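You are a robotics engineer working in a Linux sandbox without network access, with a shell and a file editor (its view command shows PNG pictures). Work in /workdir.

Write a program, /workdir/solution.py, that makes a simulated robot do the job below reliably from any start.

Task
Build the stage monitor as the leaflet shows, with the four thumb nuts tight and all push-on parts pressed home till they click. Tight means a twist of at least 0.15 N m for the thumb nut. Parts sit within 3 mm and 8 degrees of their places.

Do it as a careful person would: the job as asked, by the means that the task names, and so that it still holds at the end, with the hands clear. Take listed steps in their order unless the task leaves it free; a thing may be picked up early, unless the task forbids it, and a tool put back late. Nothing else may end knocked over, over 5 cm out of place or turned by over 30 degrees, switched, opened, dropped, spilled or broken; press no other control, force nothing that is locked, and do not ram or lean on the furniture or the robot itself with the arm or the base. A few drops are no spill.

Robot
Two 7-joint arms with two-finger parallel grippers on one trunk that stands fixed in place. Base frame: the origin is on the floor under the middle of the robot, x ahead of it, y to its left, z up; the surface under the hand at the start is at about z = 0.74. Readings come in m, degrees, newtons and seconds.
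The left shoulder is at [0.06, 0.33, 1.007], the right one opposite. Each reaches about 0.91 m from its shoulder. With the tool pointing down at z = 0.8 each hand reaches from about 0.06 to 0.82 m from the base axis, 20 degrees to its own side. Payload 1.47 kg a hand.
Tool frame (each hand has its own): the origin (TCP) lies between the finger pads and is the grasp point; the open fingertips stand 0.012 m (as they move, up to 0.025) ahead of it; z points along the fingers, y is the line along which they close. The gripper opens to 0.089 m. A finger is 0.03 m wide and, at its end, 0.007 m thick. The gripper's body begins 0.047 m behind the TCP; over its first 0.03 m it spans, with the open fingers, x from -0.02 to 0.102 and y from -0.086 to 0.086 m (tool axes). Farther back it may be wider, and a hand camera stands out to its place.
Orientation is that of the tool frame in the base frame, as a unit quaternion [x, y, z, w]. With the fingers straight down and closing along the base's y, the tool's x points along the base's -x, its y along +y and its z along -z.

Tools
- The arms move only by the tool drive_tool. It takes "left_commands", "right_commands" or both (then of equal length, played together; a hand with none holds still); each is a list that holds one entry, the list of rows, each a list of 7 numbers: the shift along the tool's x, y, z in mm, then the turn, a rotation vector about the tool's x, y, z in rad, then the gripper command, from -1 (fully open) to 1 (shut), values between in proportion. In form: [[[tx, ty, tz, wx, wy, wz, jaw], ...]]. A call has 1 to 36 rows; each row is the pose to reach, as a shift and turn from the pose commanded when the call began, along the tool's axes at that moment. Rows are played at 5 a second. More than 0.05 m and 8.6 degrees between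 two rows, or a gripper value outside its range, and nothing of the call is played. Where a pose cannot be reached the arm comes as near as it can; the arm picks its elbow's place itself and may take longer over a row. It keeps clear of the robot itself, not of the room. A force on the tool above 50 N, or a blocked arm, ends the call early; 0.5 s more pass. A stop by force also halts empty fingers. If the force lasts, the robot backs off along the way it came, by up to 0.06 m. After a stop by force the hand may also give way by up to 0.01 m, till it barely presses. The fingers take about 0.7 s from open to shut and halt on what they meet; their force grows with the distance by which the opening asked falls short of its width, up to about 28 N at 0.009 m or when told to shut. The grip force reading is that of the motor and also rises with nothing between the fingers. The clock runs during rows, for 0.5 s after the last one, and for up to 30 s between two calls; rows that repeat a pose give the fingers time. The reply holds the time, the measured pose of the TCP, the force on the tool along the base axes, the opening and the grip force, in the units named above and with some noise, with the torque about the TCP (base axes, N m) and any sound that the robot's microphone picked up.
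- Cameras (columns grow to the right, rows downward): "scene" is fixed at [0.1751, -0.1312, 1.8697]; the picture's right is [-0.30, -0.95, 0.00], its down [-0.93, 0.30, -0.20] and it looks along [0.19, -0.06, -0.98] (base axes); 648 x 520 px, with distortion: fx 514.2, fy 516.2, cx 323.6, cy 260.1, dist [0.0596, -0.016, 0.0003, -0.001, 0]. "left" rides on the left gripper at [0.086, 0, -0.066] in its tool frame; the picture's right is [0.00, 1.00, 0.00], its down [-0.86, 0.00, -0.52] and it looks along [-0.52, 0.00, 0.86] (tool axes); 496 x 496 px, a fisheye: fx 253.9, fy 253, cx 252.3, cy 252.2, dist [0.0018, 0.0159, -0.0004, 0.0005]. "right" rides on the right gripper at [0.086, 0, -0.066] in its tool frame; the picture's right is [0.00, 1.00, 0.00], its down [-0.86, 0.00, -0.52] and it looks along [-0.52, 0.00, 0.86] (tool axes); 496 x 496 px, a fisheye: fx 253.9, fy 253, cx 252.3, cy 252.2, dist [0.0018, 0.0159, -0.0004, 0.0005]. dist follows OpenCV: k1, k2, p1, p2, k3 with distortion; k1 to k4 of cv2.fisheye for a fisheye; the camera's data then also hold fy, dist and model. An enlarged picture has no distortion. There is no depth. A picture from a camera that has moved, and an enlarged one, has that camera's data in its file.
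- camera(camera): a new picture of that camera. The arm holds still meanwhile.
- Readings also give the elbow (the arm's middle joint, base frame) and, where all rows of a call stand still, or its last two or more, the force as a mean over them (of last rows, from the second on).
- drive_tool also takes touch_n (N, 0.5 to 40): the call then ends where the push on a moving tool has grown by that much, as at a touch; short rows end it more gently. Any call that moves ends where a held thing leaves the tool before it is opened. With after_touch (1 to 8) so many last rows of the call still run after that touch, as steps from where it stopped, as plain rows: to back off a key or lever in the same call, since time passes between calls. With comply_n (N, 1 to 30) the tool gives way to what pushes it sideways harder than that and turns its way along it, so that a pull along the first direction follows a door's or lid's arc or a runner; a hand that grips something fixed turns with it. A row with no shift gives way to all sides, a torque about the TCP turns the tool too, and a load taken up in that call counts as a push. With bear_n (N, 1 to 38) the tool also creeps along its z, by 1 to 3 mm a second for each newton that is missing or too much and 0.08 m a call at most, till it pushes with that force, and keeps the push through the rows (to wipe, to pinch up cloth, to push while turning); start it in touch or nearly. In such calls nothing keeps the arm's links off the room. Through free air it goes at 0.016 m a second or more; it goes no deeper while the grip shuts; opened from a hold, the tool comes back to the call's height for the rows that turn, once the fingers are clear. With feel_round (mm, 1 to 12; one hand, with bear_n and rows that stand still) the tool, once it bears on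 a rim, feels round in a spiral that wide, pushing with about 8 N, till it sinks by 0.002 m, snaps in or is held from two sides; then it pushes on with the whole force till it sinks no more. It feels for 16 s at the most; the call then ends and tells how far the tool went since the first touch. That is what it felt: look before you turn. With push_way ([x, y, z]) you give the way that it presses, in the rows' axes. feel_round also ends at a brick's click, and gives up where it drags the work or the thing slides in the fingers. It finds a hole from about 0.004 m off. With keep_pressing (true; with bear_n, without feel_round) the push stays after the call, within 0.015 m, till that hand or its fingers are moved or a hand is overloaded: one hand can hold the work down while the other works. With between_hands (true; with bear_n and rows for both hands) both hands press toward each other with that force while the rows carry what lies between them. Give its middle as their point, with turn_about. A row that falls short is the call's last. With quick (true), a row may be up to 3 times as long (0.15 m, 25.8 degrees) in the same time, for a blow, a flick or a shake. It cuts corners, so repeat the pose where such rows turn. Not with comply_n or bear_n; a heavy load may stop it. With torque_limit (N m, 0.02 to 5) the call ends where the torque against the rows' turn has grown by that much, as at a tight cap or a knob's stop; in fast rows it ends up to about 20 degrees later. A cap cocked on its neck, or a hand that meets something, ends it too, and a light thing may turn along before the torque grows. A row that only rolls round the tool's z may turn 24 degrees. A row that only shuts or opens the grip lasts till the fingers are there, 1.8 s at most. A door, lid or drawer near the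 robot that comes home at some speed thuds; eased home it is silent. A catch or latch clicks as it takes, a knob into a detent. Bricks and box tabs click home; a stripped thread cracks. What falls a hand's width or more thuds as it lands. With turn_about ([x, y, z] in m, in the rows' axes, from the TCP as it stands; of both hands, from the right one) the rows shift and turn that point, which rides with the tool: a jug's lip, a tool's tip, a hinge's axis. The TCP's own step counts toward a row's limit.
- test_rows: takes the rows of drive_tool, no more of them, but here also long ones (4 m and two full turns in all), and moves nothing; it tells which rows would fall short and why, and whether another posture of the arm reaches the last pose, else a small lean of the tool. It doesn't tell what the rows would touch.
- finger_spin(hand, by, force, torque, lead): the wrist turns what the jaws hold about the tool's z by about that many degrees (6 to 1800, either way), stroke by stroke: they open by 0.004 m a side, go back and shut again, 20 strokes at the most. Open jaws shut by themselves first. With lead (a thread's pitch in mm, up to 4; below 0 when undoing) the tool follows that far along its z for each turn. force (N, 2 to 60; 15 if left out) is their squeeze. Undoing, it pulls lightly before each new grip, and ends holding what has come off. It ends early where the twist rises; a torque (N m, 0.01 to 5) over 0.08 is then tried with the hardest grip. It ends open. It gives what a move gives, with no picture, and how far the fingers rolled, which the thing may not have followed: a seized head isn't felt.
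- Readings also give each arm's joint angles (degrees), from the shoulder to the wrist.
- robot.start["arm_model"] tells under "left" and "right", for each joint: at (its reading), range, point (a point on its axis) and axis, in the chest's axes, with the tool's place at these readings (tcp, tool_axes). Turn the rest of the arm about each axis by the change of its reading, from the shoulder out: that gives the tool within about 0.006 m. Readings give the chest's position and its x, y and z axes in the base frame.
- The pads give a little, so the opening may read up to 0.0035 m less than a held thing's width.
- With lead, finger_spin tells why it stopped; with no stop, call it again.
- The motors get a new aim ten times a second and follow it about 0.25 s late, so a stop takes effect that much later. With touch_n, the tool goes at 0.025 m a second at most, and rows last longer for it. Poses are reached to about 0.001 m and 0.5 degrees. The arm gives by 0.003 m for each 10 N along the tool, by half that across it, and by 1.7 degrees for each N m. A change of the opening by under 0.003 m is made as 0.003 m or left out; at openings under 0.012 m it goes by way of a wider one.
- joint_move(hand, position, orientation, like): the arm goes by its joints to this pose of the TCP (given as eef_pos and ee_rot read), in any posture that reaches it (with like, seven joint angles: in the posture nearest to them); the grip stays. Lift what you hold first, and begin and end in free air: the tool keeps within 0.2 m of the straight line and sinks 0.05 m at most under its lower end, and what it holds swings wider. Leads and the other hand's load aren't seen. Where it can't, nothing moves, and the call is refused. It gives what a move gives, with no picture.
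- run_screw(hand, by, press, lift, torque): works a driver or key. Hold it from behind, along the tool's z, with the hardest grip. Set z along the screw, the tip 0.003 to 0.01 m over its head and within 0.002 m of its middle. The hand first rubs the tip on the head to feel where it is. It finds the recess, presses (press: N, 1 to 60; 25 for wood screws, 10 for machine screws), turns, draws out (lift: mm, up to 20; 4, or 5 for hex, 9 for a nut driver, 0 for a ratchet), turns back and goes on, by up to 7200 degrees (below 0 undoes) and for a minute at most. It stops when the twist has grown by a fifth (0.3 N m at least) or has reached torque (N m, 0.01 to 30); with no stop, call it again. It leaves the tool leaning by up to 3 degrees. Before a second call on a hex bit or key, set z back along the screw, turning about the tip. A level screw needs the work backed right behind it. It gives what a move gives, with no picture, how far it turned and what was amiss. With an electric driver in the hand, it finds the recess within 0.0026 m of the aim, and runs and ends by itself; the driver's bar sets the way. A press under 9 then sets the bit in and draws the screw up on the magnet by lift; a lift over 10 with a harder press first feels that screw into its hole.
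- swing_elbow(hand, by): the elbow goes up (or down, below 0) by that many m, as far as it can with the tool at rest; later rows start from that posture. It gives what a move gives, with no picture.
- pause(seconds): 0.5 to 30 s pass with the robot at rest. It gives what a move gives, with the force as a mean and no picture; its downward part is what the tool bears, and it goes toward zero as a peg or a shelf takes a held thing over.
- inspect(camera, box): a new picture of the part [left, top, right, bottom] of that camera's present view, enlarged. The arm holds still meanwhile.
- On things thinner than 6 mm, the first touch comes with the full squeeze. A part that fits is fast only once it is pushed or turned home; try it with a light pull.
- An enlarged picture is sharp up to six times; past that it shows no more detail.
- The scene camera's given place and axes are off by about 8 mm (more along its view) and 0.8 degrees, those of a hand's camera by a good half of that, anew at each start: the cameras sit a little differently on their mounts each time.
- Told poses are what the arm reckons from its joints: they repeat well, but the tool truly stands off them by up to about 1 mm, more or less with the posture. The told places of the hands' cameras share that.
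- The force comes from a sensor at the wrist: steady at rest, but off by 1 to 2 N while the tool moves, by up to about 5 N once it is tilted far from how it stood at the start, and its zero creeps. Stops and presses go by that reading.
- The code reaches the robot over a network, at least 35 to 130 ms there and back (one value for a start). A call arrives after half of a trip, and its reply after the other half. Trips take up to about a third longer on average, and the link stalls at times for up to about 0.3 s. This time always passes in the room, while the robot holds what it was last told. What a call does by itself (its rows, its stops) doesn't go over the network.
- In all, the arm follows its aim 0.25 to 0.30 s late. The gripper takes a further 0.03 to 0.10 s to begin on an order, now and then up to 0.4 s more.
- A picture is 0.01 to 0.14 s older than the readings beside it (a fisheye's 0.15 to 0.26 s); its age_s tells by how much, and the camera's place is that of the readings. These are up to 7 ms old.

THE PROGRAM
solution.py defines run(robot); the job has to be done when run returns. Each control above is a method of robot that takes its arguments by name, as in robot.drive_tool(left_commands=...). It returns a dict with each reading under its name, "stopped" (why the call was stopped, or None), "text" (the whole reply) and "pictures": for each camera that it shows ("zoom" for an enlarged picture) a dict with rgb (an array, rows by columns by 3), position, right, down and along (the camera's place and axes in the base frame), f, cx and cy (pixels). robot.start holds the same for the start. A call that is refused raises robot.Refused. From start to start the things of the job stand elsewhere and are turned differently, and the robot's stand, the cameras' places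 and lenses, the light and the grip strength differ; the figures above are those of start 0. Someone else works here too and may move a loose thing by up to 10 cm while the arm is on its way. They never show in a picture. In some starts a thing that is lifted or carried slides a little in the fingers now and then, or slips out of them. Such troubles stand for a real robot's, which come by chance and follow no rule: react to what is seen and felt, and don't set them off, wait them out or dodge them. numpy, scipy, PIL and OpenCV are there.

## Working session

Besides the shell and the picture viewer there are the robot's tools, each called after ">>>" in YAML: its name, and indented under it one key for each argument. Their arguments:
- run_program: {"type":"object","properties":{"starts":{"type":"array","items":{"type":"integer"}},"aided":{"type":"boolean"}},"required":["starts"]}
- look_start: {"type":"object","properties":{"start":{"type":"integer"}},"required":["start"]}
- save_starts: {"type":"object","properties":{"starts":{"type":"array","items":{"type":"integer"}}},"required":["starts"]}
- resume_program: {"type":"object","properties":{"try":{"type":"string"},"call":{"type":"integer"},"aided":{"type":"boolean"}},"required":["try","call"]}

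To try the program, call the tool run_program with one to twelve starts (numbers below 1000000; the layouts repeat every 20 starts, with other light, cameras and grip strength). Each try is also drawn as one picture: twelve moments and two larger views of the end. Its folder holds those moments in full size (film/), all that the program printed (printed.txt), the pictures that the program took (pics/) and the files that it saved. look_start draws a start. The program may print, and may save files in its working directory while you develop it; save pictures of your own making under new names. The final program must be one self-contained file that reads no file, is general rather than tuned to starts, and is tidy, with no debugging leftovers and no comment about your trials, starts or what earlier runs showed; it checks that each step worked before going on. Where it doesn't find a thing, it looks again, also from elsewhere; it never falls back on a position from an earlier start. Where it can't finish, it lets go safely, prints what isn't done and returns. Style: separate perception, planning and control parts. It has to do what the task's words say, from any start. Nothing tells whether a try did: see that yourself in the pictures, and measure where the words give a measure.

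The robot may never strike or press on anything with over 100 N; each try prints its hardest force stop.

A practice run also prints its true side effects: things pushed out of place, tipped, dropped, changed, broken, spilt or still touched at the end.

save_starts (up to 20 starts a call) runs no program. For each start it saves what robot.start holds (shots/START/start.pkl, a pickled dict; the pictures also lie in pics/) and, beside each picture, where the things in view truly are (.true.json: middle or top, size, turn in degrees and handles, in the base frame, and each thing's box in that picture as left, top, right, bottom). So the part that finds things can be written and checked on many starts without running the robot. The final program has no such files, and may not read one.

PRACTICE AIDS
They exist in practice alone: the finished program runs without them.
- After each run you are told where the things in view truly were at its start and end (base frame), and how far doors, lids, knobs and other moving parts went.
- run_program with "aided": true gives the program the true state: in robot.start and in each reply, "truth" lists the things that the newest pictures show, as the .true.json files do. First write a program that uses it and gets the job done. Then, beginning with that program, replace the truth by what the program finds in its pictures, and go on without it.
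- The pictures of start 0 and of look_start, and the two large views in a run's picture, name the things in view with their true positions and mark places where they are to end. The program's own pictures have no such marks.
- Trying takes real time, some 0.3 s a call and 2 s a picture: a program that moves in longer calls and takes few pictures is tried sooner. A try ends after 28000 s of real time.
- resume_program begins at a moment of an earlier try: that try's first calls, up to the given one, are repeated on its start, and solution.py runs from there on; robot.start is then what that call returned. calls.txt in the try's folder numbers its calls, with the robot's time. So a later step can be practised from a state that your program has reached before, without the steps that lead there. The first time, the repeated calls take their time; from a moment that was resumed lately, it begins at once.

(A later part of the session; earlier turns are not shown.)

>>> run_program:
  starts: [40,41,42,45,46,47,49,50,52,53,54,58]
  aided: true

```text
start 40: the program ran to its end; ended at 1639 s after 968 calls; force stops 0; side effects: none; picture: runs/018_start40/film.png
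truly, at the start (base frame, m): woofer gasket middle [0.36, 0.139, 0.755], turned -88.0 degrees; yellow-cone woofer middle [0.542, 0.184, 0.782], turned 74.0 degrees; dome tweeter middle [0.537, -0.445, 0.763], turned -90.0 degrees; port tube middle [0.561, -0.535, 0.764], turned -94.0 degrees; port tube middle [0.546, -0.609, 0.764], turned 167.0 degrees; thumb nut middle [0.416, -0.473, 0.751], turned -49.0 degrees; thumb nut middle [0.297, -0.553, 0.751], turned -41.0 degrees; thumb nut middle [0.372, -0.562, 0.751], turned 29.0 degrees; thumb nut middle [0.495, -0.547, 0.751], turned -12.0 degrees; tweeter horn middle [0.39, -0.67, 0.752], turned -9.0 degrees; guard bar middle [0.435, 0.063, 0.751], turned 113.0 degrees; guard bar middle [0.485, 0.002, 0.771], turned -88.0 degrees; rubber bumper middle [0.31, -0.43, 0.753], turned -90.0 degrees; rubber bumper middle [0.31, -0.486, 0.753], turned -90.0 degrees; rubber bumper middle [0.425, -0.563, 0.753], turned 146.0 degrees; rubber bumper middle [0.28, -0.621, 0.753], turned -123.0 degrees
truly, at the end (base frame, m): woofer gasket middle [0.534, -0.074, 0.802], turned -133.0 degrees; yellow-cone woofer middle [0.542, 0.184, 0.782], turned 74.0 degrees; dome tweeter middle [0.537, -0.445, 0.763], turned -90.0 degrees; port tube middle [0.378, -0.287, 0.82], turned -106.0 degrees; port tube middle [0.502, -0.287, 0.82], turned -44.0 degrees; thumb nut middle [0.416, -0.473, 0.751], turned -49.0 degrees; thumb nut middle [0.297, -0.553, 0.751], turned -41.0 degrees; thumb nut middle [0.372, -0.562, 0.751], turned 28.0 degrees; thumb nut middle [0.495, -0.547, 0.751], turned -12.0 degrees; tweeter horn middle [0.39, -0.67, 0.752], turned -9.0 degrees; guard bar middle [0.435, 0.063, 0.751], turned 113.0 degrees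; guard bar middle [0.485, 0.002, 0.771], turned -88.0 degrees; rubber bumper middle [0.31, -0.43, 0.753], turned -90.0 degrees; rubber bumper middle [0.31, -0.486, 0.753], turned -90.0 degrees; rubber bumper middle [0.425, -0.563, 0.753], turned 146.0 degrees; rubber bumper middle [0.28, -0.621, 0.753], turned -123.0 degrees

start 41: the program ran to its end; ended at 2037 s after 1042 calls; force stops 0; side effects: none; picture: runs/018_start41/film.png
truly, at the start (base frame, m): woofer gasket middle [0.472, 0.137, 0.755], turned -90.0 degrees; yellow-cone woofer middle [0.643, 0.121, 0.782], turned 86.0 degrees; dome tweeter middle [0.637, -0.445, 0.763], turned -90.0 degrees; port tube middle [0.644, -0.55, 0.764], turned -155.0 degrees; port tube middle [0.637, -0.6, 0.774], turned -90.0 degrees; thumb nut middle [0.48, -0.43, 0.751], turned -90.0 degrees; thumb nut middle [0.421, -0.532, 0.751], turned -10.0 degrees; thumb nut middle [0.471, -0.587, 0.751], turned -19.0 degrees; thumb nut middle [0.586, -0.618, 0.751], turned 67.0 degrees; tweeter horn middle [0.56, -0.457, 0.757], turned 31.0 degrees; guard bar middle [0.593, 0.039, 0.771], turned -90.0 degrees; guard bar middle [0.593, -0.003, 0.771], turned -90.0 degrees; rubber bumper middle [0.383, -0.444, 0.753], turned -2.0 degrees; rubber bumper middle [0.438, -0.463, 0.753], turned -178.0 degrees; rubber bumper middle [0.382, -0.554, 0.753], turned -39.0 degrees; rubber bumper middle [0.457, -0.529, 0.753], turned 1.0 degrees
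truly, at the end (base frame, m): woofer gasket middle [0.536, -0.144, 0.842], turned -89.0 degrees; yellow-cone woofer middle [0.537, -0.144, 0.836], turned 91.0 degrees; dome tweeter middle [0.539, -0.266, 0.838], turned -90.0 degrees; port tube middle [0.601, -0.287, 0.82], turned -163.0 degrees; port tube middle [0.477, -0.288, 0.82], turned -104.0 degrees; thumb nut middle [0.492, -0.19, 0.854], turned -68.0 degrees; thumb nut middle [0.582, -0.098, 0.854], turned 88.0 degrees; thumb nut middle [0.491, -0.099, 0.854], turned 90.0 degrees; thumb nut middle [0.583, -0.189, 0.854], turned 73.0 degrees; tweeter horn middle [0.538, -0.266, 0.852], turned 45.0 degrees; guard bar middle [0.537, -0.167, 0.852], turned -89.0 degrees; guard bar middle [0.537, -0.121, 0.852], turned -89.0 degrees; rubber bumper middle [0.457, -0.073, 0.848], turned 75.0 degrees; rubber bumper middle [0.46, -0.341, 0.848], turned -147.0 degrees; rubber bumper middle [0.615, -0.071, 0.848], turned -37.0 degrees; rubber bumper middle [0.618, -0.339, 0.848], turned 46.0 degrees

start 42: the program ran to its end; ended at 858 s after 556 calls; force stops 0; side effects: none; picture: runs/018_start42/film.png
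truly, at the start (base frame, m): woofer gasket middle [0.344, 0.143, 0.755], turned -89.0 degrees; yellow-cone woofer middle [0.496, 0.145, 0.782], turned -89.0 degrees; dome tweeter middle [0.537, -0.445, 0.763], turned -90.0 degrees; port tube middle [0.482, -0.487, 0.763], turned -33.0 degrees; port tube middle [0.537, -0.6, 0.774], turned -90.0 degrees; thumb nut middle [0.38, -0.43, 0.751], turned -90.0 degrees; thumb nut middle [0.312, -0.532, 0.751], turned 14.0 degrees; thumb nut middle [0.416, -0.625, 0.751], turned 155.0 degrees; thumb nut middle [0.44, -0.519, 0.751], turned -137.0 degrees; tweeter horn middle [0.455, -0.445, 0.757], turned -90.0 degrees; guard bar middle [0.507, 0.237, 0.752], turned 91.0 degrees; guard bar middle [0.466, 0.004, 0.771], turned -89.0 degrees; rubber bumper middle [0.322, -0.443, 0.753], turned -134.0 degrees; rubber bumper middle [0.31, -0.486, 0.753], turned -90.0 degrees; rubber bumper middle [0.449, -0.566, 0.753], turned 157.0 degrees; rubber bumper middle [0.487, -0.612, 0.753], turned -119.0 degrees
truly, at the end (base frame, m): woofer gasket middle [0.22, 0.286, 0.691], turned -154.0 degrees; yellow-cone woofer middle [0.496, 0.145, 0.782], turned -89.0 degrees; dome tweeter middle [0.537, -0.445, 0.763], turned -90.0 degrees; port tube middle [0.499, -0.292, 0.82], turned -134.0 degrees; port tube middle [0.375, -0.292, 0.82], turned -89.0 degrees; thumb nut middle [0.38, -0.43, 0.751], turned -90.0 degrees; thumb nut middle [0.312, -0.532, 0.751], turned 14.0 degrees; thumb nut middle [0.416, -0.625, 0.751], turned 155.0 degrees; thumb nut middle [0.441, -0.52, 0.751], turned -137.0 degrees; tweeter horn middle [0.455, -0.445, 0.757], turned -90.0 degrees; guard bar middle [0.507, 0.237, 0.752], turned 91.0 degrees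; guard bar middle [0.466, 0.004, 0.771], turned -89.0 degrees; rubber bumper middle [0.322, -0.443, 0.753], turned -134.0 degrees; rubber bumper middle [0.31, -0.486, 0.753], turned -90.0 degrees; rubber bumper middle [0.449, -0.566, 0.753], turned 157.0 degrees; rubber bumper middle [0.487, -0.612, 0.753], turned -119.0 degrees

start 45: the program ran to its end; ended at 1841 s after 765 calls; force stops 0; side effects: none; picture: runs/018_start45/film.png
truly, at the start (base frame, m): woofer gasket middle [0.419, 0.087, 0.755], turned -91.0 degrees; yellow-cone woofer middle [0.571, 0.083, 0.782], turned -91.0 degrees; dome tweeter middle [0.587, -0.495, 0.763], turned -90.0 degrees; port tube middle [0.582, -0.557, 0.764], turned 30.0 degrees; port tube middle [0.554, -0.659, 0.764], turned 84.0 degrees; thumb nut middle [0.43, -0.48, 0.751], turned -90.0 degrees; thumb nut middle [0.468, -0.616, 0.751], turned -163.0 degrees; thumb nut middle [0.6, -0.621, 0.751], turned -20.0 degrees; thumb nut middle [0.514, -0.615, 0.751], turned -85.0 degrees; tweeter horn middle [0.505, -0.495, 0.757], turned -90.0 degrees; guard bar middle [0.538, -0.014, 0.771], turned -91.0 degrees; guard bar middle [0.537, -0.056, 0.771], turned -91.0 degrees; rubber bumper middle [0.36, -0.48, 0.753], turned -90.0 degrees; rubber bumper middle [0.37, -0.721, 0.748], turned -48.0 degrees; rubber bumper middle [0.349, -0.597, 0.753], turned -25.0 degrees; rubber bumper middle [0.36, -0.648, 0.753], turned -90.0 degrees
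truly, at the end (base frame, m): woofer gasket middle [0.496, -0.19, 0.842], turned -90.0 degrees; yellow-cone woofer middle [0.496, -0.188, 0.836], turned -91.0 degrees; dome tweeter middle [0.494, -0.311, 0.838], turned -91.0 degrees; port tube middle [0.432, -0.332, 0.82], turned 90.0 degrees; port tube middle [0.556, -0.334, 0.82], turned -62.0 degrees; thumb nut middle [0.45, -0.234, 0.854], turned -28.0 degrees; thumb nut middle [0.451, -0.143, 0.854], turned -56.0 degrees; thumb nut middle [0.542, -0.145, 0.854], turned 57.0 degrees; thumb nut middle [0.54, -0.235, 0.854], turned -24.0 degrees; tweeter horn middle [0.494, -0.311, 0.852], turned -46.0 degrees; guard bar middle [0.496, -0.212, 0.852], turned -91.0 degrees; guard bar middle [0.496, -0.166, 0.852], turned 89.0 degrees; rubber bumper middle [0.418, -0.116, 0.848], turned -77.0 degrees; rubber bumper middle [0.576, -0.119, 0.848], turned 86.0 degrees; rubber bumper middle [0.414, -0.384, 0.848], turned 33.0 degrees; rubber bumper middle [0.572, -0.387, 0.848], turned -16.0 degrees

start 46: the program ran to its end; ended at 1943 s after 874 calls; force stops 1, the hardest at 52 N; side effects: none; picture: runs/018_start46/film.png
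truly, at the start (base frame, m): woofer gasket middle [0.446, 0.098, 0.755], turned -92.0 degrees; yellow-cone woofer middle [0.598, 0.093, 0.782], turned -92.0 degrees; dome tweeter middle [0.637, -0.495, 0.763], turned -90.0 degrees; port tube middle [0.637, -0.575, 0.774], turned -90.0 degrees; port tube middle [0.622, -0.633, 0.764], turned -179.0 degrees; thumb nut middle [0.47, -0.486, 0.751], turned -162.0 degrees; thumb nut middle [0.45, -0.547, 0.751], turned -31.0 degrees; thumb nut middle [0.511, -0.621, 0.751], turned 154.0 degrees; thumb nut middle [0.49, -0.676, 0.751], turned -72.0 degrees; tweeter horn middle [0.538, -0.518, 0.757], turned 157.0 degrees; guard bar middle [0.528, 0.008, 0.751], turned 0.0 degrees; guard bar middle [0.563, -0.046, 0.771], turned -92.0 degrees; rubber bumper middle [0.41, -0.48, 0.753], turned -90.0 degrees; rubber bumper middle [0.491, -0.721, 0.748], turned 32.0 degrees; rubber bumper middle [0.426, -0.637, 0.753], turned -145.0 degrees; rubber bumper middle [0.38, -0.666, 0.753], turned 140.0 degrees
truly, at the end (base frame, m): woofer gasket middle [0.54, -0.193, 0.842], turned -90.0 degrees; yellow-cone woofer middle [0.541, -0.192, 0.836], turned -90.0 degrees; dome tweeter middle [0.541, -0.315, 0.838], turned -45.0 degrees; port tube middle [0.478, -0.337, 0.82], turned -31.0 degrees; port tube middle [0.602, -0.337, 0.82], turned 14.0 degrees; thumb nut middle [0.495, -0.238, 0.854], turned -168.0 degrees; thumb nut middle [0.586, -0.148, 0.854], turned -22.0 degrees; thumb nut middle [0.495, -0.147, 0.854], turned 155.0 degrees; thumb nut middle [0.586, -0.238, 0.854], turned 8.0 degrees; tweeter horn middle [0.54, -0.315, 0.852], turned -158.0 degrees; guard bar middle [0.54, -0.17, 0.852], turned -90.0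 degrees; guard bar middle [0.54, -0.216, 0.852], turned -90.0 degrees; rubber bumper middle [0.619, -0.121, 0.848], turned -64.0 degrees; rubber bumper middle [0.619, -0.389, 0.848], turned 47.0 degrees; rubber bumper middle [0.461, -0.389, 0.848], turned -129.0 degrees; rubber bumper middle [0.461, -0.121, 0.848], turned 156.0 degrees

start 47: the program ran to its end; ended at 2551 s after 1009 calls; force stops 0; side effects: none; picture: runs/018_start47/film.png
truly, at the start (base frame, m): woofer gasket middle [0.459, 0.063, 0.755], turned -95.0 degrees; yellow-cone woofer middle [0.61, 0.049, 0.782], turned -95.0 degrees; dome tweeter middle [0.637, -0.545, 0.763], turned -90.0 degrees; port tube middle [0.637, -0.625, 0.774], turned -90.0 degrees; port tube middle [0.663, -0.695, 0.764], turned 86.0 degrees; thumb nut middle [0.446, -0.767, 0.746], turned 42.0 degrees; thumb nut middle [0.396, -0.653, 0.751], turned -132.0 degrees; thumb nut middle [0.591, -0.602, 0.751], turned 172.0 degrees; thumb nut middle [0.596, -0.705, 0.751], turned -114.0 degrees; tweeter horn middle [0.555, -0.545, 0.757], turned -90.0 degrees; guard bar middle [0.57, -0.046, 0.771], turned -95.0 degrees; guard bar middle [0.566, -0.088, 0.771], turned -95.0 degrees; rubber bumper middle [0.41, -0.53, 0.753], turned -90.0 degrees; rubber bumper middle [0.42, -0.582, 0.753], turned -157.0 degrees; rubber bumper middle [0.463, -0.684, 0.753], turned 134.0 degrees; rubber bumper middle [0.519, -0.606, 0.753], turned -171.0 degrees
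truly, at the end (base frame, m): woofer gasket middle [0.542, -0.282, 0.842], turned 90.0 degrees; yellow-cone woofer middle [0.542, -0.281, 0.836], turned -91.0 degrees; dome tweeter middle [0.541, -0.403, 0.838], turned -60.0 degrees; port tube middle [0.478, -0.425, 0.82], turned -17.0 degrees; port tube middle [0.602, -0.426, 0.82], turned -107.0 degrees; thumb nut middle [0.496, -0.326, 0.854], turned 76.0 degrees; thumb nut middle [0.497, -0.236, 0.854], turned -145.0 degrees; thumb nut middle [0.587, -0.237, 0.854], turned 167.0 degrees; thumb nut middle [0.586, -0.327, 0.854], turned -63.0 degrees; tweeter horn middle [0.54, -0.403, 0.852], turned -106.0 degrees; guard bar middle [0.542, -0.258, 0.852], turned 89.0 degrees; guard bar middle [0.541, -0.304, 0.852], turned -91.0 degrees; rubber bumper middle [0.621, -0.21, 0.848], turned -91.0 degrees; rubber bumper middle [0.46, -0.477, 0.848], turned -156.0 degrees; rubber bumper middle [0.463, -0.209, 0.848], turned -122.0 degrees; rubber bumper middle [0.618, -0.478, 0.848], turned -171.0 degrees

start 49: the program ran to its end; ended at 1228 s after 680 calls; force stops 0; side effects: none; picture: runs/018_start49/film.png
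truly, at the start (base frame, m): woofer gasket middle [0.474, 0.153, 0.755], turned -94.0 degrees; yellow-cone woofer middle [0.626, 0.144, 0.782], turned -94.0 degrees; dome tweeter middle [0.637, -0.445, 0.763], turned -90.0 degrees; port tube middle [0.637, -0.525, 0.774], turned -90.0 degrees; port tube middle [0.609, -0.604, 0.764], turned 148.0 degrees; thumb nut middle [0.496, -0.671, 0.746], turned 59.0 degrees; thumb nut middle [0.38, -0.544, 0.751], turned 144.0 degrees; thumb nut middle [0.517, -0.539, 0.751], turned -145.0 degrees; thumb nut middle [0.476, -0.513, 0.751], turned -7.0 degrees; tweeter horn middle [0.555, -0.445, 0.757], turned -90.0 degrees; guard bar middle [0.589, 0.048, 0.771], turned -94.0 degrees; guard bar middle [0.586, 0.006, 0.771], turned -94.0 degrees; rubber bumper middle [0.41, -0.485, 0.753], turned -143.0 degrees; rubber bumper middle [0.405, -0.669, 0.748], turned -90.0 degrees; rubber bumper middle [0.423, -0.543, 0.753], turned -157.0 degrees; rubber bumper middle [0.41, -0.598, 0.753], turned -90.0 degrees
truly, at the end (base frame, m): woofer gasket middle [0.462, -0.45, 0.742], turned -98.0 degrees; yellow-cone woofer middle [0.626, 0.144, 0.782], turned -94.0 degrees; dome tweeter middle [0.682, -0.631, 0.763], turned -98.0 degrees; port tube middle [0.548, -0.49, 0.82], turned -113.0 degrees; port tube middle [0.67, -0.507, 0.82], turned 126.0 degrees; thumb nut middle [0.495, -0.814, 0.746], turned 28.0 degrees; thumb nut middle [0.414, -0.693, 0.751], turned 138.0 degrees; thumb nut middle [0.55, -0.707, 0.751], turned -153.0 degrees; thumb nut middle [0.513, -0.676, 0.751], turned -15.0 degrees; tweeter horn middle [0.601, -0.62, 0.757], turned -98.0 degrees; guard bar middle [0.589, 0.036, 0.773], turned -94.0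 degrees; guard bar middle [0.586, 0.006, 0.771], turned -94.0 degrees; rubber bumper middle [0.452, -0.64, 0.753], turned -151.0 degrees; rubber bumper middle [0.405, -0.802, 0.748], turned -116.0 degrees; rubber bumper middle [0.456, -0.699, 0.753], turned -165.0 degrees; rubber bumper middle [0.436, -0.751, 0.753], turned -99.0 degrees

start 50: the program ran to its end; ended at 1953 s after 899 calls; force stops 0; side effects: none; picture: runs/018_start50/film.png
truly, at the start (base frame, m): woofer gasket middle [0.424, 0.152, 0.755], turned -91.0 degrees; yellow-cone woofer middle [0.576, 0.151, 0.782], turned -91.0 degrees; dome tweeter middle [0.587, -0.445, 0.763], turned -90.0 degrees; port tube middle [0.587, -0.525, 0.774], turned -90.0 degrees; port tube middle [0.587, -0.6, 0.774], turned -90.0 degrees; thumb nut middle [0.408, -0.444, 0.751], turned 68.0 degrees; thumb nut middle [0.541, -0.57, 0.751], turned -172.0 degrees; thumb nut middle [0.43, -0.542, 0.751], turned -90.0 degrees; thumb nut middle [0.43, -0.598, 0.751], turned -90.0 degrees; tweeter horn middle [0.495, -0.471, 0.757], turned 0.0 degrees; guard bar middle [0.544, 0.053, 0.771], turned -91.0 degrees; guard bar middle [0.544, 0.011, 0.771], turned -91.0 degrees; rubber bumper middle [0.36, -0.43, 0.753], turned -90.0 degrees; rubber bumper middle [0.543, -0.671, 0.748], turned 135.0 degrees; rubber bumper middle [0.369, -0.526, 0.753], turned 8.0 degrees; rubber bumper middle [0.388, -0.596, 0.753], turned -3.0 degrees
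truly, at the end (base frame, m): woofer gasket middle [0.482, -0.147, 0.842], turned -90.0 degrees; yellow-cone woofer middle [0.483, -0.146, 0.836], turned -91.0 degrees; dome tweeter middle [0.483, -0.269, 0.838], turned -91.0 degrees; port tube middle [0.544, -0.291, 0.82], turned -45.0 degrees; port tube middle [0.42, -0.29, 0.82], turned -38.0 degrees; thumb nut middle [0.438, -0.192, 0.854], turned 132.0 degrees; thumb nut middle [0.529, -0.102, 0.854], turned -76.0 degrees; thumb nut middle [0.438, -0.101, 0.854], turned 15.0 degrees; thumb nut middle [0.528, -0.192, 0.854], turned 3.0 degrees; tweeter horn middle [0.482, -0.269, 0.852], turned 44.0 degrees; guard bar middle [0.483, -0.124, 0.852], turned -90.0 degrees; guard bar middle [0.483, -0.17, 0.852], turned -91.0 degrees; rubber bumper middle [0.405, -0.074, 0.848], turned -76.0 degrees; rubber bumper middle [0.561, -0.343, 0.848], turned -166.0 degrees; rubber bumper middle [0.403, -0.342, 0.848], turned 21.0 degrees; rubber bumper middle [0.563, -0.075, 0.848], turned 116.0 degrees

start 52: the program ran to its end; ended at 536 s after 327 calls; force stops 0; side effects: none; picture: runs/018_start52/film.png
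truly, at the start (base frame, m): woofer gasket middle [0.347, 0.154, 0.755], turned -94.0 degrees; yellow-cone woofer middle [0.509, 0.172, 0.782], turned -173.0 degrees; dome tweeter middle [0.537, -0.445, 0.763], turned -90.0 degrees; port tube middle [0.537, -0.525, 0.774], turned -90.0 degrees; port tube middle [0.537, -0.6, 0.774], turned -90.0 degrees; thumb nut middle [0.329, -0.67, 0.746], turned -136.0 degrees; thumb nut middle [0.475, -0.545, 0.751], turned -83.0 degrees; thumb nut middle [0.282, -0.506, 0.751], turned 14.0 degrees; thumb nut middle [0.371, -0.571, 0.751], turned -38.0 degrees; tweeter horn middle [0.455, -0.445, 0.757], turned -90.0 degrees; guard bar middle [0.461, 0.047, 0.771], turned -94.0 degrees; guard bar middle [0.458, 0.005, 0.771], turned -94.0 degrees; rubber bumper middle [0.31, -0.43, 0.753], turned -90.0 degrees; rubber bumper middle [0.322, -0.469, 0.753], turned 135.0 degrees; rubber bumper middle [0.31, -0.542, 0.753], turned -90.0 degrees; rubber bumper middle [0.386, -0.485, 0.753], turned -179.0 degrees
truly, at the end (base frame, m): woofer gasket middle [0.402, 0.027, 0.777], turned -109.0 degrees; yellow-cone woofer middle [0.509, 0.172, 0.782], turned -173.0 degrees; dome tweeter middle [0.537, -0.445, 0.763], turned -90.0 degrees; port tube middle [0.5, -0.302, 0.82], turned 32.0 degrees; port tube middle [0.376, -0.303, 0.82], turned -88.0 degrees; thumb nut middle [0.329, -0.67, 0.746], turned -136.0 degrees; thumb nut middle [0.475, -0.545, 0.751], turned -83.0 degrees; thumb nut middle [0.282, -0.506, 0.751], turned 14.0 degrees; thumb nut middle [0.371, -0.571, 0.751], turned -38.0 degrees; tweeter horn middle [0.455, -0.445, 0.757], turned -90.0 degrees; guard bar middle [0.461, 0.047, 0.771], turned -94.0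 degrees; guard bar middle [0.458, 0.005, 0.771], turned -94.0 degrees; rubber bumper middle [0.31, -0.43, 0.753], turned -90.0 degrees; rubber bumper middle [0.322, -0.469, 0.753], turned 135.0 degrees; rubber bumper middle [0.31, -0.542, 0.753], turned -90.0 degrees; rubber bumper middle [0.386, -0.485, 0.753], turned -179.0 degrees

start 53: the program ran to its end; ended at 3118 s after 1593 calls; force stops 0; side effects: none; picture: runs/018_start53/film.png
truly, at the start (base frame, m): woofer gasket middle [0.367, 0.05, 0.755], turned -94.0 degrees; yellow-cone woofer middle [0.55, 0.046, 0.782], turned -172.0 degrees; dome tweeter middle [0.537, -0.545, 0.763], turned -90.0 degrees; port tube middle [0.534, -0.648, 0.763], turned -163.0 degrees; port tube middle [0.546, -0.712, 0.764], turned -82.0 degrees; thumb nut middle [0.37, -0.528, 0.751], turned -104.0 degrees; thumb nut middle [0.363, -0.596, 0.751], turned -88.0 degrees; thumb nut middle [0.419, -0.643, 0.751], turned 176.0 degrees; thumb nut middle [0.285, -0.719, 0.751], turned -83.0 degrees; tweeter horn middle [0.454, -0.567, 0.757], turned -105.0 degrees; guard bar middle [0.481, -0.057, 0.771], turned -94.0 degrees; guard bar middle [0.477, -0.098, 0.771], turned -94.0 degrees; rubber bumper middle [0.31, -0.53, 0.753], turned -90.0 degrees; rubber bumper middle [0.319, -0.772, 0.748], turned -60.0 degrees; rubber bumper middle [0.31, -0.642, 0.753], turned -90.0 degrees; rubber bumper middle [0.377, -0.658, 0.753], turned 161.0 degrees
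truly, at the end (base frame, m): woofer gasket middle [0.427, -0.243, 0.789], turned 87.0 degrees; yellow-cone woofer middle [0.551, 0.044, 0.782], turned -171.0 degrees; dome tweeter middle [0.55, -0.629, 0.763], turned -90.0 degrees; port tube middle [0.401, -0.509, 0.82], turned 164.0 degrees; port tube middle [0.525, -0.509, 0.82], turned 60.0 degrees; thumb nut middle [0.383, -0.611, 0.751], turned -105.0 degrees; thumb nut middle [0.376, -0.679, 0.751], turned -88.0 degrees; thumb nut middle [0.431, -0.726, 0.751], turned 176.0 degrees; thumb nut middle [0.297, -0.801, 0.751], turned -84.0 degrees; tweeter horn middle [0.467, -0.651, 0.757], turned -105.0 degrees; guard bar middle [0.475, -0.089, 0.78], turned -93.0 degrees; guard bar middle [0.479, -0.113, 0.773], turned -93.0 degrees; rubber bumper middle [0.323, -0.614, 0.753], turned -90.0 degrees; rubber bumper middle [0.323, -0.837, 0.748], turned -72.0 degrees; rubber bumper middle [0.323, -0.725, 0.753], turned -90.0 degrees; rubber bumper middle [0.389, -0.742, 0.753], turned 160.0 degrees

start 54: the program ran to its end; ended at 670 s after 411 calls; force stops 0; side effects: sm gasket on the floor; picture: runs/018_start54/film.png
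truly, at the start (base frame, m): woofer gasket middle [0.347, 0.144, 0.755], turned -88.0 degrees; yellow-cone woofer middle [0.502, 0.168, 0.782], turned 24.0 degrees; dome tweeter middle [0.537, -0.445, 0.763], turned -90.0 degrees; port tube middle [0.518, -0.537, 0.764], turned -179.0 degrees; port tube middle [0.537, -0.6, 0.774], turned -90.0 degrees; thumb nut middle [0.38, -0.43, 0.751], turned -90.0 degrees; thumb nut middle [0.38, -0.486, 0.751], turned -90.0 degrees; thumb nut middle [0.353, -0.537, 0.751], turned 165.0 degrees; thumb nut middle [0.351, -0.623, 0.751], turned 119.0 degrees; tweeter horn middle [0.468, -0.458, 0.757], turned 175.0 degrees; guard bar middle [0.471, 0.05, 0.771], turned -88.0 degrees; guard bar middle [0.472, 0.008, 0.771], turned -88.0 degrees; rubber bumper middle [0.31, -0.43, 0.753], turned -90.0 degrees; rubber bumper middle [0.477, -0.671, 0.748], turned 174.0 degrees; rubber bumper middle [0.373, -0.577, 0.753], turned 65.0 degrees; rubber bumper middle [0.31, -0.598, 0.753], turned -90.0 degrees
truly, at the end (base frame, m): woofer gasket middle [0.229, 0.639, 0.002], turned 38.0 degrees; yellow-cone woofer middle [0.502, 0.168, 0.782], turned 24.0 degrees; dome tweeter middle [0.537, -0.445, 0.763], turned -90.0 degrees; port tube middle [0.501, -0.288, 0.82], turned 139.0 degrees; port tube middle [0.377, -0.287, 0.82], turned -16.0 degrees; thumb nut middle [0.38, -0.43, 0.751], turned -90.0 degrees; thumb nut middle [0.38, -0.486, 0.751], turned -90.0 degrees; thumb nut middle [0.353, -0.537, 0.751], turned 165.0 degrees; thumb nut middle [0.351, -0.623, 0.751], turned 119.0 degrees; tweeter horn middle [0.468, -0.458, 0.757], turned 175.0 degrees; guard bar middle [0.471, 0.05, 0.771], turned -88.0 degrees;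 guard bar middle [0.472, 0.008, 0.771], turned -88.0 degrees; rubber bumper middle [0.31, -0.43, 0.753], turned -90.0 degrees; rubber bumper middle [0.477, -0.671, 0.748], turned 174.0 degrees; rubber bumper middle [0.373, -0.577, 0.753], turned 65.0 degrees; rubber bumper middle [0.31, -0.598, 0.753], turned -90.0 degrees

start 58: the program ran to its end; ended at 4076 s after 2505 calls; force stops 0; side effects: none; picture: runs/018_start58/film.png
truly, at the start (base frame, m): woofer gasket middle [0.393, 0.082, 0.755], turned -90.0 degrees; yellow-cone woofer middle [0.563, 0.091, 0.782], turned 44.0 degrees; dome tweeter middle [0.587, -0.495, 0.763], turned -90.0 degrees; port tube middle [0.597, -0.555, 0.764], turned 142.0 degrees; port tube middle [0.563, -0.642, 0.764], turned 10.0 degrees; thumb nut middle [0.427, -0.522, 0.751], turned -50.0 degrees; thumb nut middle [0.647, -0.638, 0.746], turned -172.0 degrees; thumb nut middle [0.398, -0.58, 0.751], turned 38.0 degrees; thumb nut middle [0.459, -0.638, 0.751], turned -117.0 degrees; tweeter horn middle [0.505, -0.495, 0.757], turned -90.0 degrees; guard bar middle [0.514, -0.015, 0.771], turned -90.0 degrees; guard bar middle [0.515, -0.057, 0.771], turned -90.0 degrees; rubber bumper middle [0.383, -0.478, 0.753], turned -130.0 degrees; rubber bumper middle [0.339, -0.514, 0.753], turned -65.0 degrees; rubber bumper middle [0.331, -0.595, 0.753], turned -161.0 degrees; rubber bumper middle [0.61, -0.648, 0.753], turned -1.0 degrees
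truly, at the end (base frame, m): woofer gasket middle [0.52, -0.156, 0.742], turned 77.0 degrees; yellow-cone woofer middle [0.563, 0.092, 0.782], turned 47.0 degrees; dome tweeter middle [0.606, -0.592, 0.763], turned -85.0 degrees; port tube middle [0.569, -0.472, 0.82], turned 140.0 degrees; port tube middle [0.445, -0.483, 0.82], turned 63.0 degrees; thumb nut middle [0.449, -0.633, 0.751], turned -45.0 degrees; thumb nut middle [0.669, -0.642, 0.746], turned -157.0 degrees; thumb nut middle [0.425, -0.693, 0.751], turned 43.0 degrees; thumb nut middle [0.491, -0.745, 0.751], turned -112.0 degrees; tweeter horn middle [0.524, -0.599, 0.757], turned -85.0 degrees; guard bar middle [0.515, -0.022, 0.774], turned -90.0 degrees; guard bar middle [0.515, -0.057, 0.771], turned -90.0 degrees; rubber bumper middle [0.401, -0.593, 0.753], turned -126.0 degrees; rubber bumper middle [0.361, -0.632, 0.753], turned -61.0 degrees; rubber bumper middle [0.359, -0.714, 0.753], turned -156.0 degrees; rubber bumper middle [0.642, -0.742, 0.753], turned 4.0 degrees
```

```bash
cd /workdir; for k in 41 45 46 47 50; do echo "--- $k"; grep -E '>>|REFUSED|wall' runs/018_start$k/log.txt | cut -c1-200; done; for k in 40 42 49 52 53 54 58; do echo "--- $k"; grep -E '>>|REFUSED|wall|PICK' runs/018_start$k/log.txt | grep -v "Not done" | cut -c1-170; done
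```

```text
--- 41
# >> guard bar: the left hand fell short of its aim
# wall 3340 sim 2037 calls 1042
--- 45
# wall 3054 sim 1840 calls 765
--- 46
# >> port tube: it is no longer where it was
# >> bumper: it is no longer where it was
# wall 3146 sim 1943 calls 874
--- 47
# >> gasket: the left hand's move ended early: stopped in row 16 (left hand): the held thing left the tool; the commanded pose is now the measured one
# >> gasket: the cabinet is not where it was
# >> horn: it is no longer where it was
# >> guard bar: no hand can get a grip on it
# >> guard bar: no hand can get a grip on it
# wall 4526 sim 2551 calls 1009
--- 50
# >> port tube: the right hand fell short of its aim
# >> port tube: it is no longer where it was
# wall 3103 sim 1952 calls 899
--- 40
# PICK r [561 -535 764] t82 c1.4(g0.4 p0.0 u0.8) gap52 h87/75 t17/65 lift7.7
# PICK r [546 -609 763] t85 c1.0(g0.2 p0.0 u0.5) gap52 h-13/120 t7/78 lift8.6
# PICK l [361 140 757] t0 c1.1(g0.0 p0.3 u0.6) gap21 h1/-90 t0/0 lift1.9
# >> gasket: the left hand's move ended early: stopped in row 17 (left hand): the held thing left the tool; the commanded pose is now the measured one
# >> gasket: it is nowhere to be seen
# >> gasket: it is nowhere to be seen
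# >> gasket: it is nowhere to be seen
# wall 2650 sim 1637 calls 968
--- 42
# PICK r [537 -600 774] t0 c0.2(g0.0 p0.0 u0.1) gap52 h-135/-135 t0/0 lift0.3
# PICK r [481 -487 764] t84 c1.5(g0.8 p0.0 u0.2) gap52 h-125/120 t6/78 lift1.7
# PICK l [343 142 757] t0 c1.1(g0.0 p0.3 u0.6) gap21 h1/-90 t0/0 lift1.9
# >> gasket: it has shifted in the fingers
# PICK l [342 245 752] t9 c1.1(g0.0 p0.2 u0.8) gap21 h-91/-90 t9/0 lift1.9
# >> gasket: it has shifted in the fingers
# PICK l [290 245 751] t7 c2.8(g0.0 p1.6 u0.9) gap21 h90/-0 t7/0 lift1.9
# >> gasket: it has shifted in the fingers
# >> gasket: it is nowhere to be seen
# wall 1452 sim 857 calls 556
--- 49
# PICK r [637 -525 774] t0 c0.1(g0.0 p0.0 u0.0) gap52 h105/90 t0/0 lift0.3
# PICK r [608 -604 764] t85 c1.2(g0.2 p0.3 u0.3) gap52 h-32/90 t7/78 lift7.5
# >> port tube: it is no longer where it was
# PICK r [627 -565 764] t84 c1.4(g0.1 p0.3 u0.7) gap52 h-18/90 t6/78 lift11.4
# PICK l [474 153 757] t0 c1.1(g0.0 p0.3 u0.7) gap21 h-4/-0 t0/0 lift1.9
# >> gasket: the cabinet is not where it was
# PICK l [469 103 763] t13 c1.6(g0.2 p0.1 u1.1) gap21 h-91/-0 t13/0 lift1.9
# >> gasket: the cabinet is not where it was
# PICK l [417 110 756] t0 c12.2(g7.3 p1.4 u3.2) gap21 h-94/-99 t55/55 lift2.2
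# >> gasket: no hand can get a grip on it
# >> gasket: no hand can get a grip on it
# wall 1981 sim 1228 calls 680
--- 52
# PICK r [537 -599 774] t0 c0.2(g0.0 p0.0 u0.1) gap52 h-135/-135 t0/0 lift0.3
# PICK r [537 -524 774] t0 c0.1(g0.0 p0.0 u0.0) gap52 h15/60 t0/0 lift0.3
# >> port tube: it is no longer where it was
# PICK r [458 -499 764] t84 c1.6(g0.5 p0.4 u0.3) gap52 h-18/105 t12/72 lift3.8
# PICK l [348 155 757] t0 c1.1(g0.0 p0.3 u0.6) gap21 h-4/-90 t0/0 lift1.9
# >> gasket: it has shifted in the fingers
# PICK l [351 208 756] t1 c1.5(g0.0 p0.4 u0.8) gap21 h-5/-0 t1/0 lift1.9
# >> gasket: it has shifted in the fingers
# >> gasket: the left hand's move ended early: stopped in row 10 (left hand): the held thing left the tool; the commanded pose is now the measured one
# PICK l [419 73 780] t24 c1.4(g0.2 p0.4 u0.7) gap21 h-15/-0 t24/0 lift1.9
# >> gasket: it has shifted in the fingers
# wall 779 sim 536 calls 327
--- 53
# PICK r [533 -650 764] t84 c1.4(g0.4 p0.0 u0.8) gap52 h105/60 t19/65 lift7.7
# PICK r [545 -714 763] t85 c1.5(g0.4 p0.6 u0.4) gap52 h153/-105 t20/65 lift7.7
# PICK l [368 49 757] t0 c1.2(g0.0 p0.2 u0.8) gap21 h-4/0 t0/0 lift1.9
# >> gasket: the cabinet is not where it was
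# PICK l [364 -4 759] t5 c1.6(g0.0 p0.1 u1.4) gap21 h-4/0 t5/0 lift1.9
# >> gasket: the left hand's move ended early: stopped in row 18 (left hand): the held thing left the tool; the commanded pose is now the measured one
# REFUSED joint_move it found no way there; nothing moved
# >> gasket: the left arm refused a move: it found no way there; nothing moved
# >> gasket: the left hand's move ended early: stopped (left hand): the arm was blocked (arm near the other arm); the commanded pose is now the measured one
# wall 4335 sim 3118 calls 1592
--- 54
# PICK r [538 -599 774] t0 c0.2(g0.0 p0.0 u0.1) gap52 h30/105 t0/0 lift0.3
# >> port tube: the right hand fell short of its aim
# PICK r [519 -537 764] t85 c1.0(g0.2 p0.0 u0.5) gap52 h1/120 t7/78 lift8.6
# >> port tube: it is no longer where it was
# PICK r [513 -497 765] t84 c2.2(g1.6 p0.3 u0.2) gap68 h103/74 t16/16 lift0.0
# PICK r [488 -527 763] t85 c1.2(g0.3 p0.1 u0.5) gap52 h-12/105 t13/72 lift7.7
# PICK l [347 144 757] t0 c1.1(g0.0 p0.3 u0.6) gap21 h2/-90 t0/0 lift1.9
# >> gasket: it has shifted in the fingers
# PICK l [344 249 752] t9 c1.4(g0.2 p0.2 u0.8) gap21 h91/90 t9/0 lift1.9
# >> gasket: it has shifted in the fingers
# PICK l [291 252 751] t8 c2.5(g0.2 p1.2 u0.9) gap21 h-95/180 t8/0 lift1.9
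# >> gasket: it has shifted in the fingers
# PICK l [188 264 744] t0 c8.5(g4.8 p2.5 u1.0) gap21 h82/-0 t25/25 lift1.0
# >> gasket: it has shifted in the fingers
# >> letting go: the left hand's move ended early: stopped in row 18 (left hand): the held thing left the tool; the commanded pose is now the measured one
# >> letting go: the left hand's move ended early: out of reach
# >> letting go: the left hand's move ended early: out of reach
# >> letting go: the left hand's move ended early: out of reach
# wall 1061 sim 670 calls 411
--- 58
# PICK r [564 -642 764] t85 c1.5(g0.4 p0.3 u0.6) gap52 h-85/-75 t20/65 lift7.7
# PICK r [598 -555 764] t83 c1.3(g0.3 p0.3 u0.5) gap52 h-125/-105 t18/65 lift11.3
# PICK l [393 83 757] t0 c1.1(g0.0 p0.2 u0.7) gap21 h90/-0 t0/0 lift1.9
# >> gasket: it has shifted in the fingers
# >> gasket: the left hand's move ended early: stopped in row 7 (left hand): the held thing left the tool; the commanded pose is now the measured one
# PICK l [440 82 773] t26 c1.1(g0.0 p0.0 u0.9) gap21 h-1/-0 t26/0 lift1.9
# >> gasket: the left hand's move ended early: stopped in row 27 (left hand): the held thing left the tool; the commanded pose is now the measured one
# >> gasket: it is nowhere to be seen
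# wall 5241 sim 4066 calls 2505
```

```bash
cd /workdir; for k in 52 49; do echo "--- $k"; awk '/==== gasket/{f++} f==1' runs/018_start$k/log.txt | head -45 | cut -c1-210; done
```

```text
--- 52
# ==== gasket (0, 62, 0) call 223 t 332
# PICK l [348 155 757] t0 c1.1(g0.0 p0.3 u0.6) gap21 h-4/-90 t0/0 lift1.9
224 338 r joint p [300.2, -639.5, 1050.4] h180 t0 F [0, 0, 0] gap 30.3   
225 340 l drive p [299.9, 225.7, 1050.0] h-180 t0 F [0, -1, 0] gap 20.7   
226 344 l joint p [343.9, 103.7, 945.0] h-4 t0 F [0, 0, 0] gap 20.7   
227 345 r pause p [300.3, -639.4, 1050.2] h180 t0 F [0, 0, 0] gap 30.3 {'seconds': 0.5}  
# sight gasket [229] s0.92 [0.7 -1.3 0.2] [0.1 -0.0 0.0] at [348.2 153.7 757.2] t0
230 348 l drive p [343.8, 102.7, 826.2] h-4 t0 F [0, 0, 0] gap 20.7   
231 351 l drive p [344.4, 102.2, 796.4] h-4 t0 F [1, 0, 0] gap 20.7 {'touch_n': 8}  
232 352 r pause p [300.3, -639.4, 1050.2] h180 t0 F [0, 0, 0] gap 30.3 {'seconds': 0.5}  
# sight gasket [229, 234] s0.68 [-0.0 -0.1 -0.5] [-0.0 0.2 -0.1] at [348.2 153.6 756.7] t0
235 354 l drive p [344.3, 102.2, 778.4] h-4 t0 F [0, 0, 0] gap 20.7 {'touch_n': 5}  
#    feel 5 short 0.2 side [0.1 -0.0] 
236 356 l drive p [344.3, 102.2, 778.3] h-4 t0 F [0, 0, 0] gap 9.2   
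237 361 l drive p [437.1, -147.3, 917.7] h-90 t0 F [0, -1, 0] gap 9.2   
238 363 l drive p [437.0, -147.6, 886.4] h-90 t0 F [0, 0, 0] gap 9.2 {'touch_n': 8}  
239 364 r pause p [300.3, -639.4, 1050.2] h180 t0 F [0, 0, 0] gap 30.3 {'seconds': 0.5}  
# sight_cabinet cabinet [240] s0.90 [-0.5 0.2 0.1] [0.0 0.0 -0.2] at [435.8 -209.5 798.6] t0
# sight_cabinet cabinet [240] s0.90 [-0.5 0.2 0.1] [0.0 0.0 -0.2] at [435.8 -209.5 798.6] t0
# sight_load gasket [241] s0.15 [0.2 0.0 0.2] [-0.0 -0.1 -0.2] at [437.0 -148.1 864.5] t0
# sight_load gasket [241] s0.15 [0.1 0.1 0.3] [-0.0 -0.1 -0.2] at [436.9 -148.0 864.4] t0
# sight_load gasket [241] s0.10 [-0.3 -0.2 -0.1] [0.3 0.1 -0.7] at [437.7 -147.6 862.0] t0
# sight_load gasket [241] s0.11 [-0.4 -0.1 -0.3] [0.3 0.8 -0.5] at [437.5 -147.6 859.8] t1
# >> gasket: it has shifted in the fingers
# SETDOWN [347.5 155.0 754.5]
242 370 l drive p [347.5, 154.8, 820.6] h-4 t0 F [0, 0, 0] gap 9.2   
243 372 l drive p [347.3, 155.1, 790.6] h-4 t0 F [0, 0, 0] gap 9.2 {'touch_n': 8}  
244 374 l drive p [347.2, 155.0, 778.4] h-4 t0 F [0, 0, 0] gap 9.2 {'touch_n': 4} TOUCH 
#    feel 4 short 3.6 side [-0.3 -0.1] T
# LETGO gasket [347 155 757] t0 s1.00 above aim -85.8
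245 376 l drive p [347.1, 155.0, 778.4] h-4 t0 F [0, 0, 0] gap 21.1   
246 378 l drive p [347.2, 155.1, 818.6] h-4 t0 F [0, 0, 0] gap 21.1 {'touch_n': 15}  
--- 49
# ==== gasket (0, 62, 0) call 193 t 260
# PICK l [474 153 757] t0 c1.1(g0.0 p0.3 u0.7) gap21 h-4/-0 t0/0 lift1.9
194 267 r joint p [299.8, -635.2, 1049.9] h-180 t0 F [0, 0, 0] gap 29.9   
195 268 l drive p [299.6, 224.7, 1050.1] h-180 t0 F [0, 0, 1] gap 20.7   
196 272 l joint p [477.1, 204.7, 945.1] h-4 t0 F [0, 0, 1] gap 20.7   
197 273 r pause p [300.1, -635.1, 1049.9] h-180 t0 F [0, 0, 0] gap 29.9 {'seconds': 0.5}  
# sight gasket [199] s0.89 [1.1 0.9 0.3] [-0.2 0.1 0.1] at [474.8 153.9 757.1] t0
200 276 l drive p [478.1, 205.4, 826.5] h-4 t0 F [0, 0, 1] gap 20.7   
201 279 l drive p [478.1, 205.4, 796.4] h-4 t0 F [0, 0, 0] gap 20.7 {'touch_n': 8}  
202 280 r pause p [300.1, -635.1, 1049.9] h-180 t0 F [0, 0, 0] gap 29.9 {'seconds': 0.5}  
# sight gasket [199, 204] s0.69 [0.3 0.2 -0.5] [-0.2 0.1 0.1] at [475.1 154.1 756.6] t0
205 282 l drive p [478.1, 205.4, 778.5] h-4 t0 F [0, 0, 1] gap 20.7 {'touch_n': 5}  
#    feel 5 short 0.2 side [-0.2 -0.0] 
206 284 l drive p [478.0, 205.4, 778.5] h-3 t0 F [0, 0, 1] gap 9.2   
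207 288 l drive p [539.2, -143.0, 917.0] h-0 t0 F [0, 0, 1] gap 9.2   
208 290 l drive p [539.4, -142.9, 887.2] h-0 t0 F [0, 0, 1] gap 9.2 {'touch_n': 8}  
209 291 r pause p [300.1, -635.1, 1049.9] h-180 t0 F [0, 0, 0] gap 29.9 {'seconds': 0.5}  
# sight_cabinet cabinet [210] s0.02 [-0.1 0.1 0.0] [0.0 0.0 -0.0] at [539.6 -204.9 798.5] t0
# sight_cabinet cabinet [210] s0.15 [4.1 1.2 0.1] [0.0 0.0 0.2] at [544.0 -203.8 798.6] t0
# >> gasket: the cabinet is not where it was
# SETDOWN [473.7 152.9 754.2]
211 297 l drive p [473.4, 153.2, 820.7] h-4 t1 F [0, 0, 0] gap 9.2   
212 299 l drive p [473.8, 153.3, 791.6] h-4 t0 F [0, 0, 3] gap 9.2 {'touch_n': 8}  
213 301 l drive p [473.4, 153.3, 780.5] h-4 t1 F [0, 1, 2] gap 9.2 {'touch_n': 4} TOUCH 
#    feel 4 short 6.1 side [-0.1 0.5] T
# LETGO gasket [474 153 759] t0 s1.00 above aim -83.7
214 302 l drive p [473.3, 153.0, 780.5] h-4 t1 F [0, 0, 1] gap 21.2   
215 305 l drive p [473.1, 153.1, 820.7] h-4 t1 F [0, 0, 1] gap 21.2 {'touch_n': 15}  
216 307 l drive p [473.1, 152.3, 944.9] h-4 t1 F [0, 0, 1] gap 21.2   
217 311 l joint p [299.9, 225.2, 1050.5] h-180 t0 F [0, 0, 0] gap 21.2   
218 317 r joint p [483.7, -256.6, 1102.6] h-180 t8 F [0, -1, 1] gap 29.9   
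219 319 r pause p [483.7, -256.8, 1102.6] h180 t8 F [0, -1, 1] gap 29.9 {'seconds': 0.5}  
# sight_cabinet cabinet [220] s0.79 [-1.7 1.2 -0.3] [0.0 0.0 -0.1] at [542.3 -240.8 798.2] t0
# sight_cabinet cabinet [220] s0.73 [-1.8 1.8 -0.3] [0.0 0.0 -0.1] at [542.2 -240.2 798.2] t0
```

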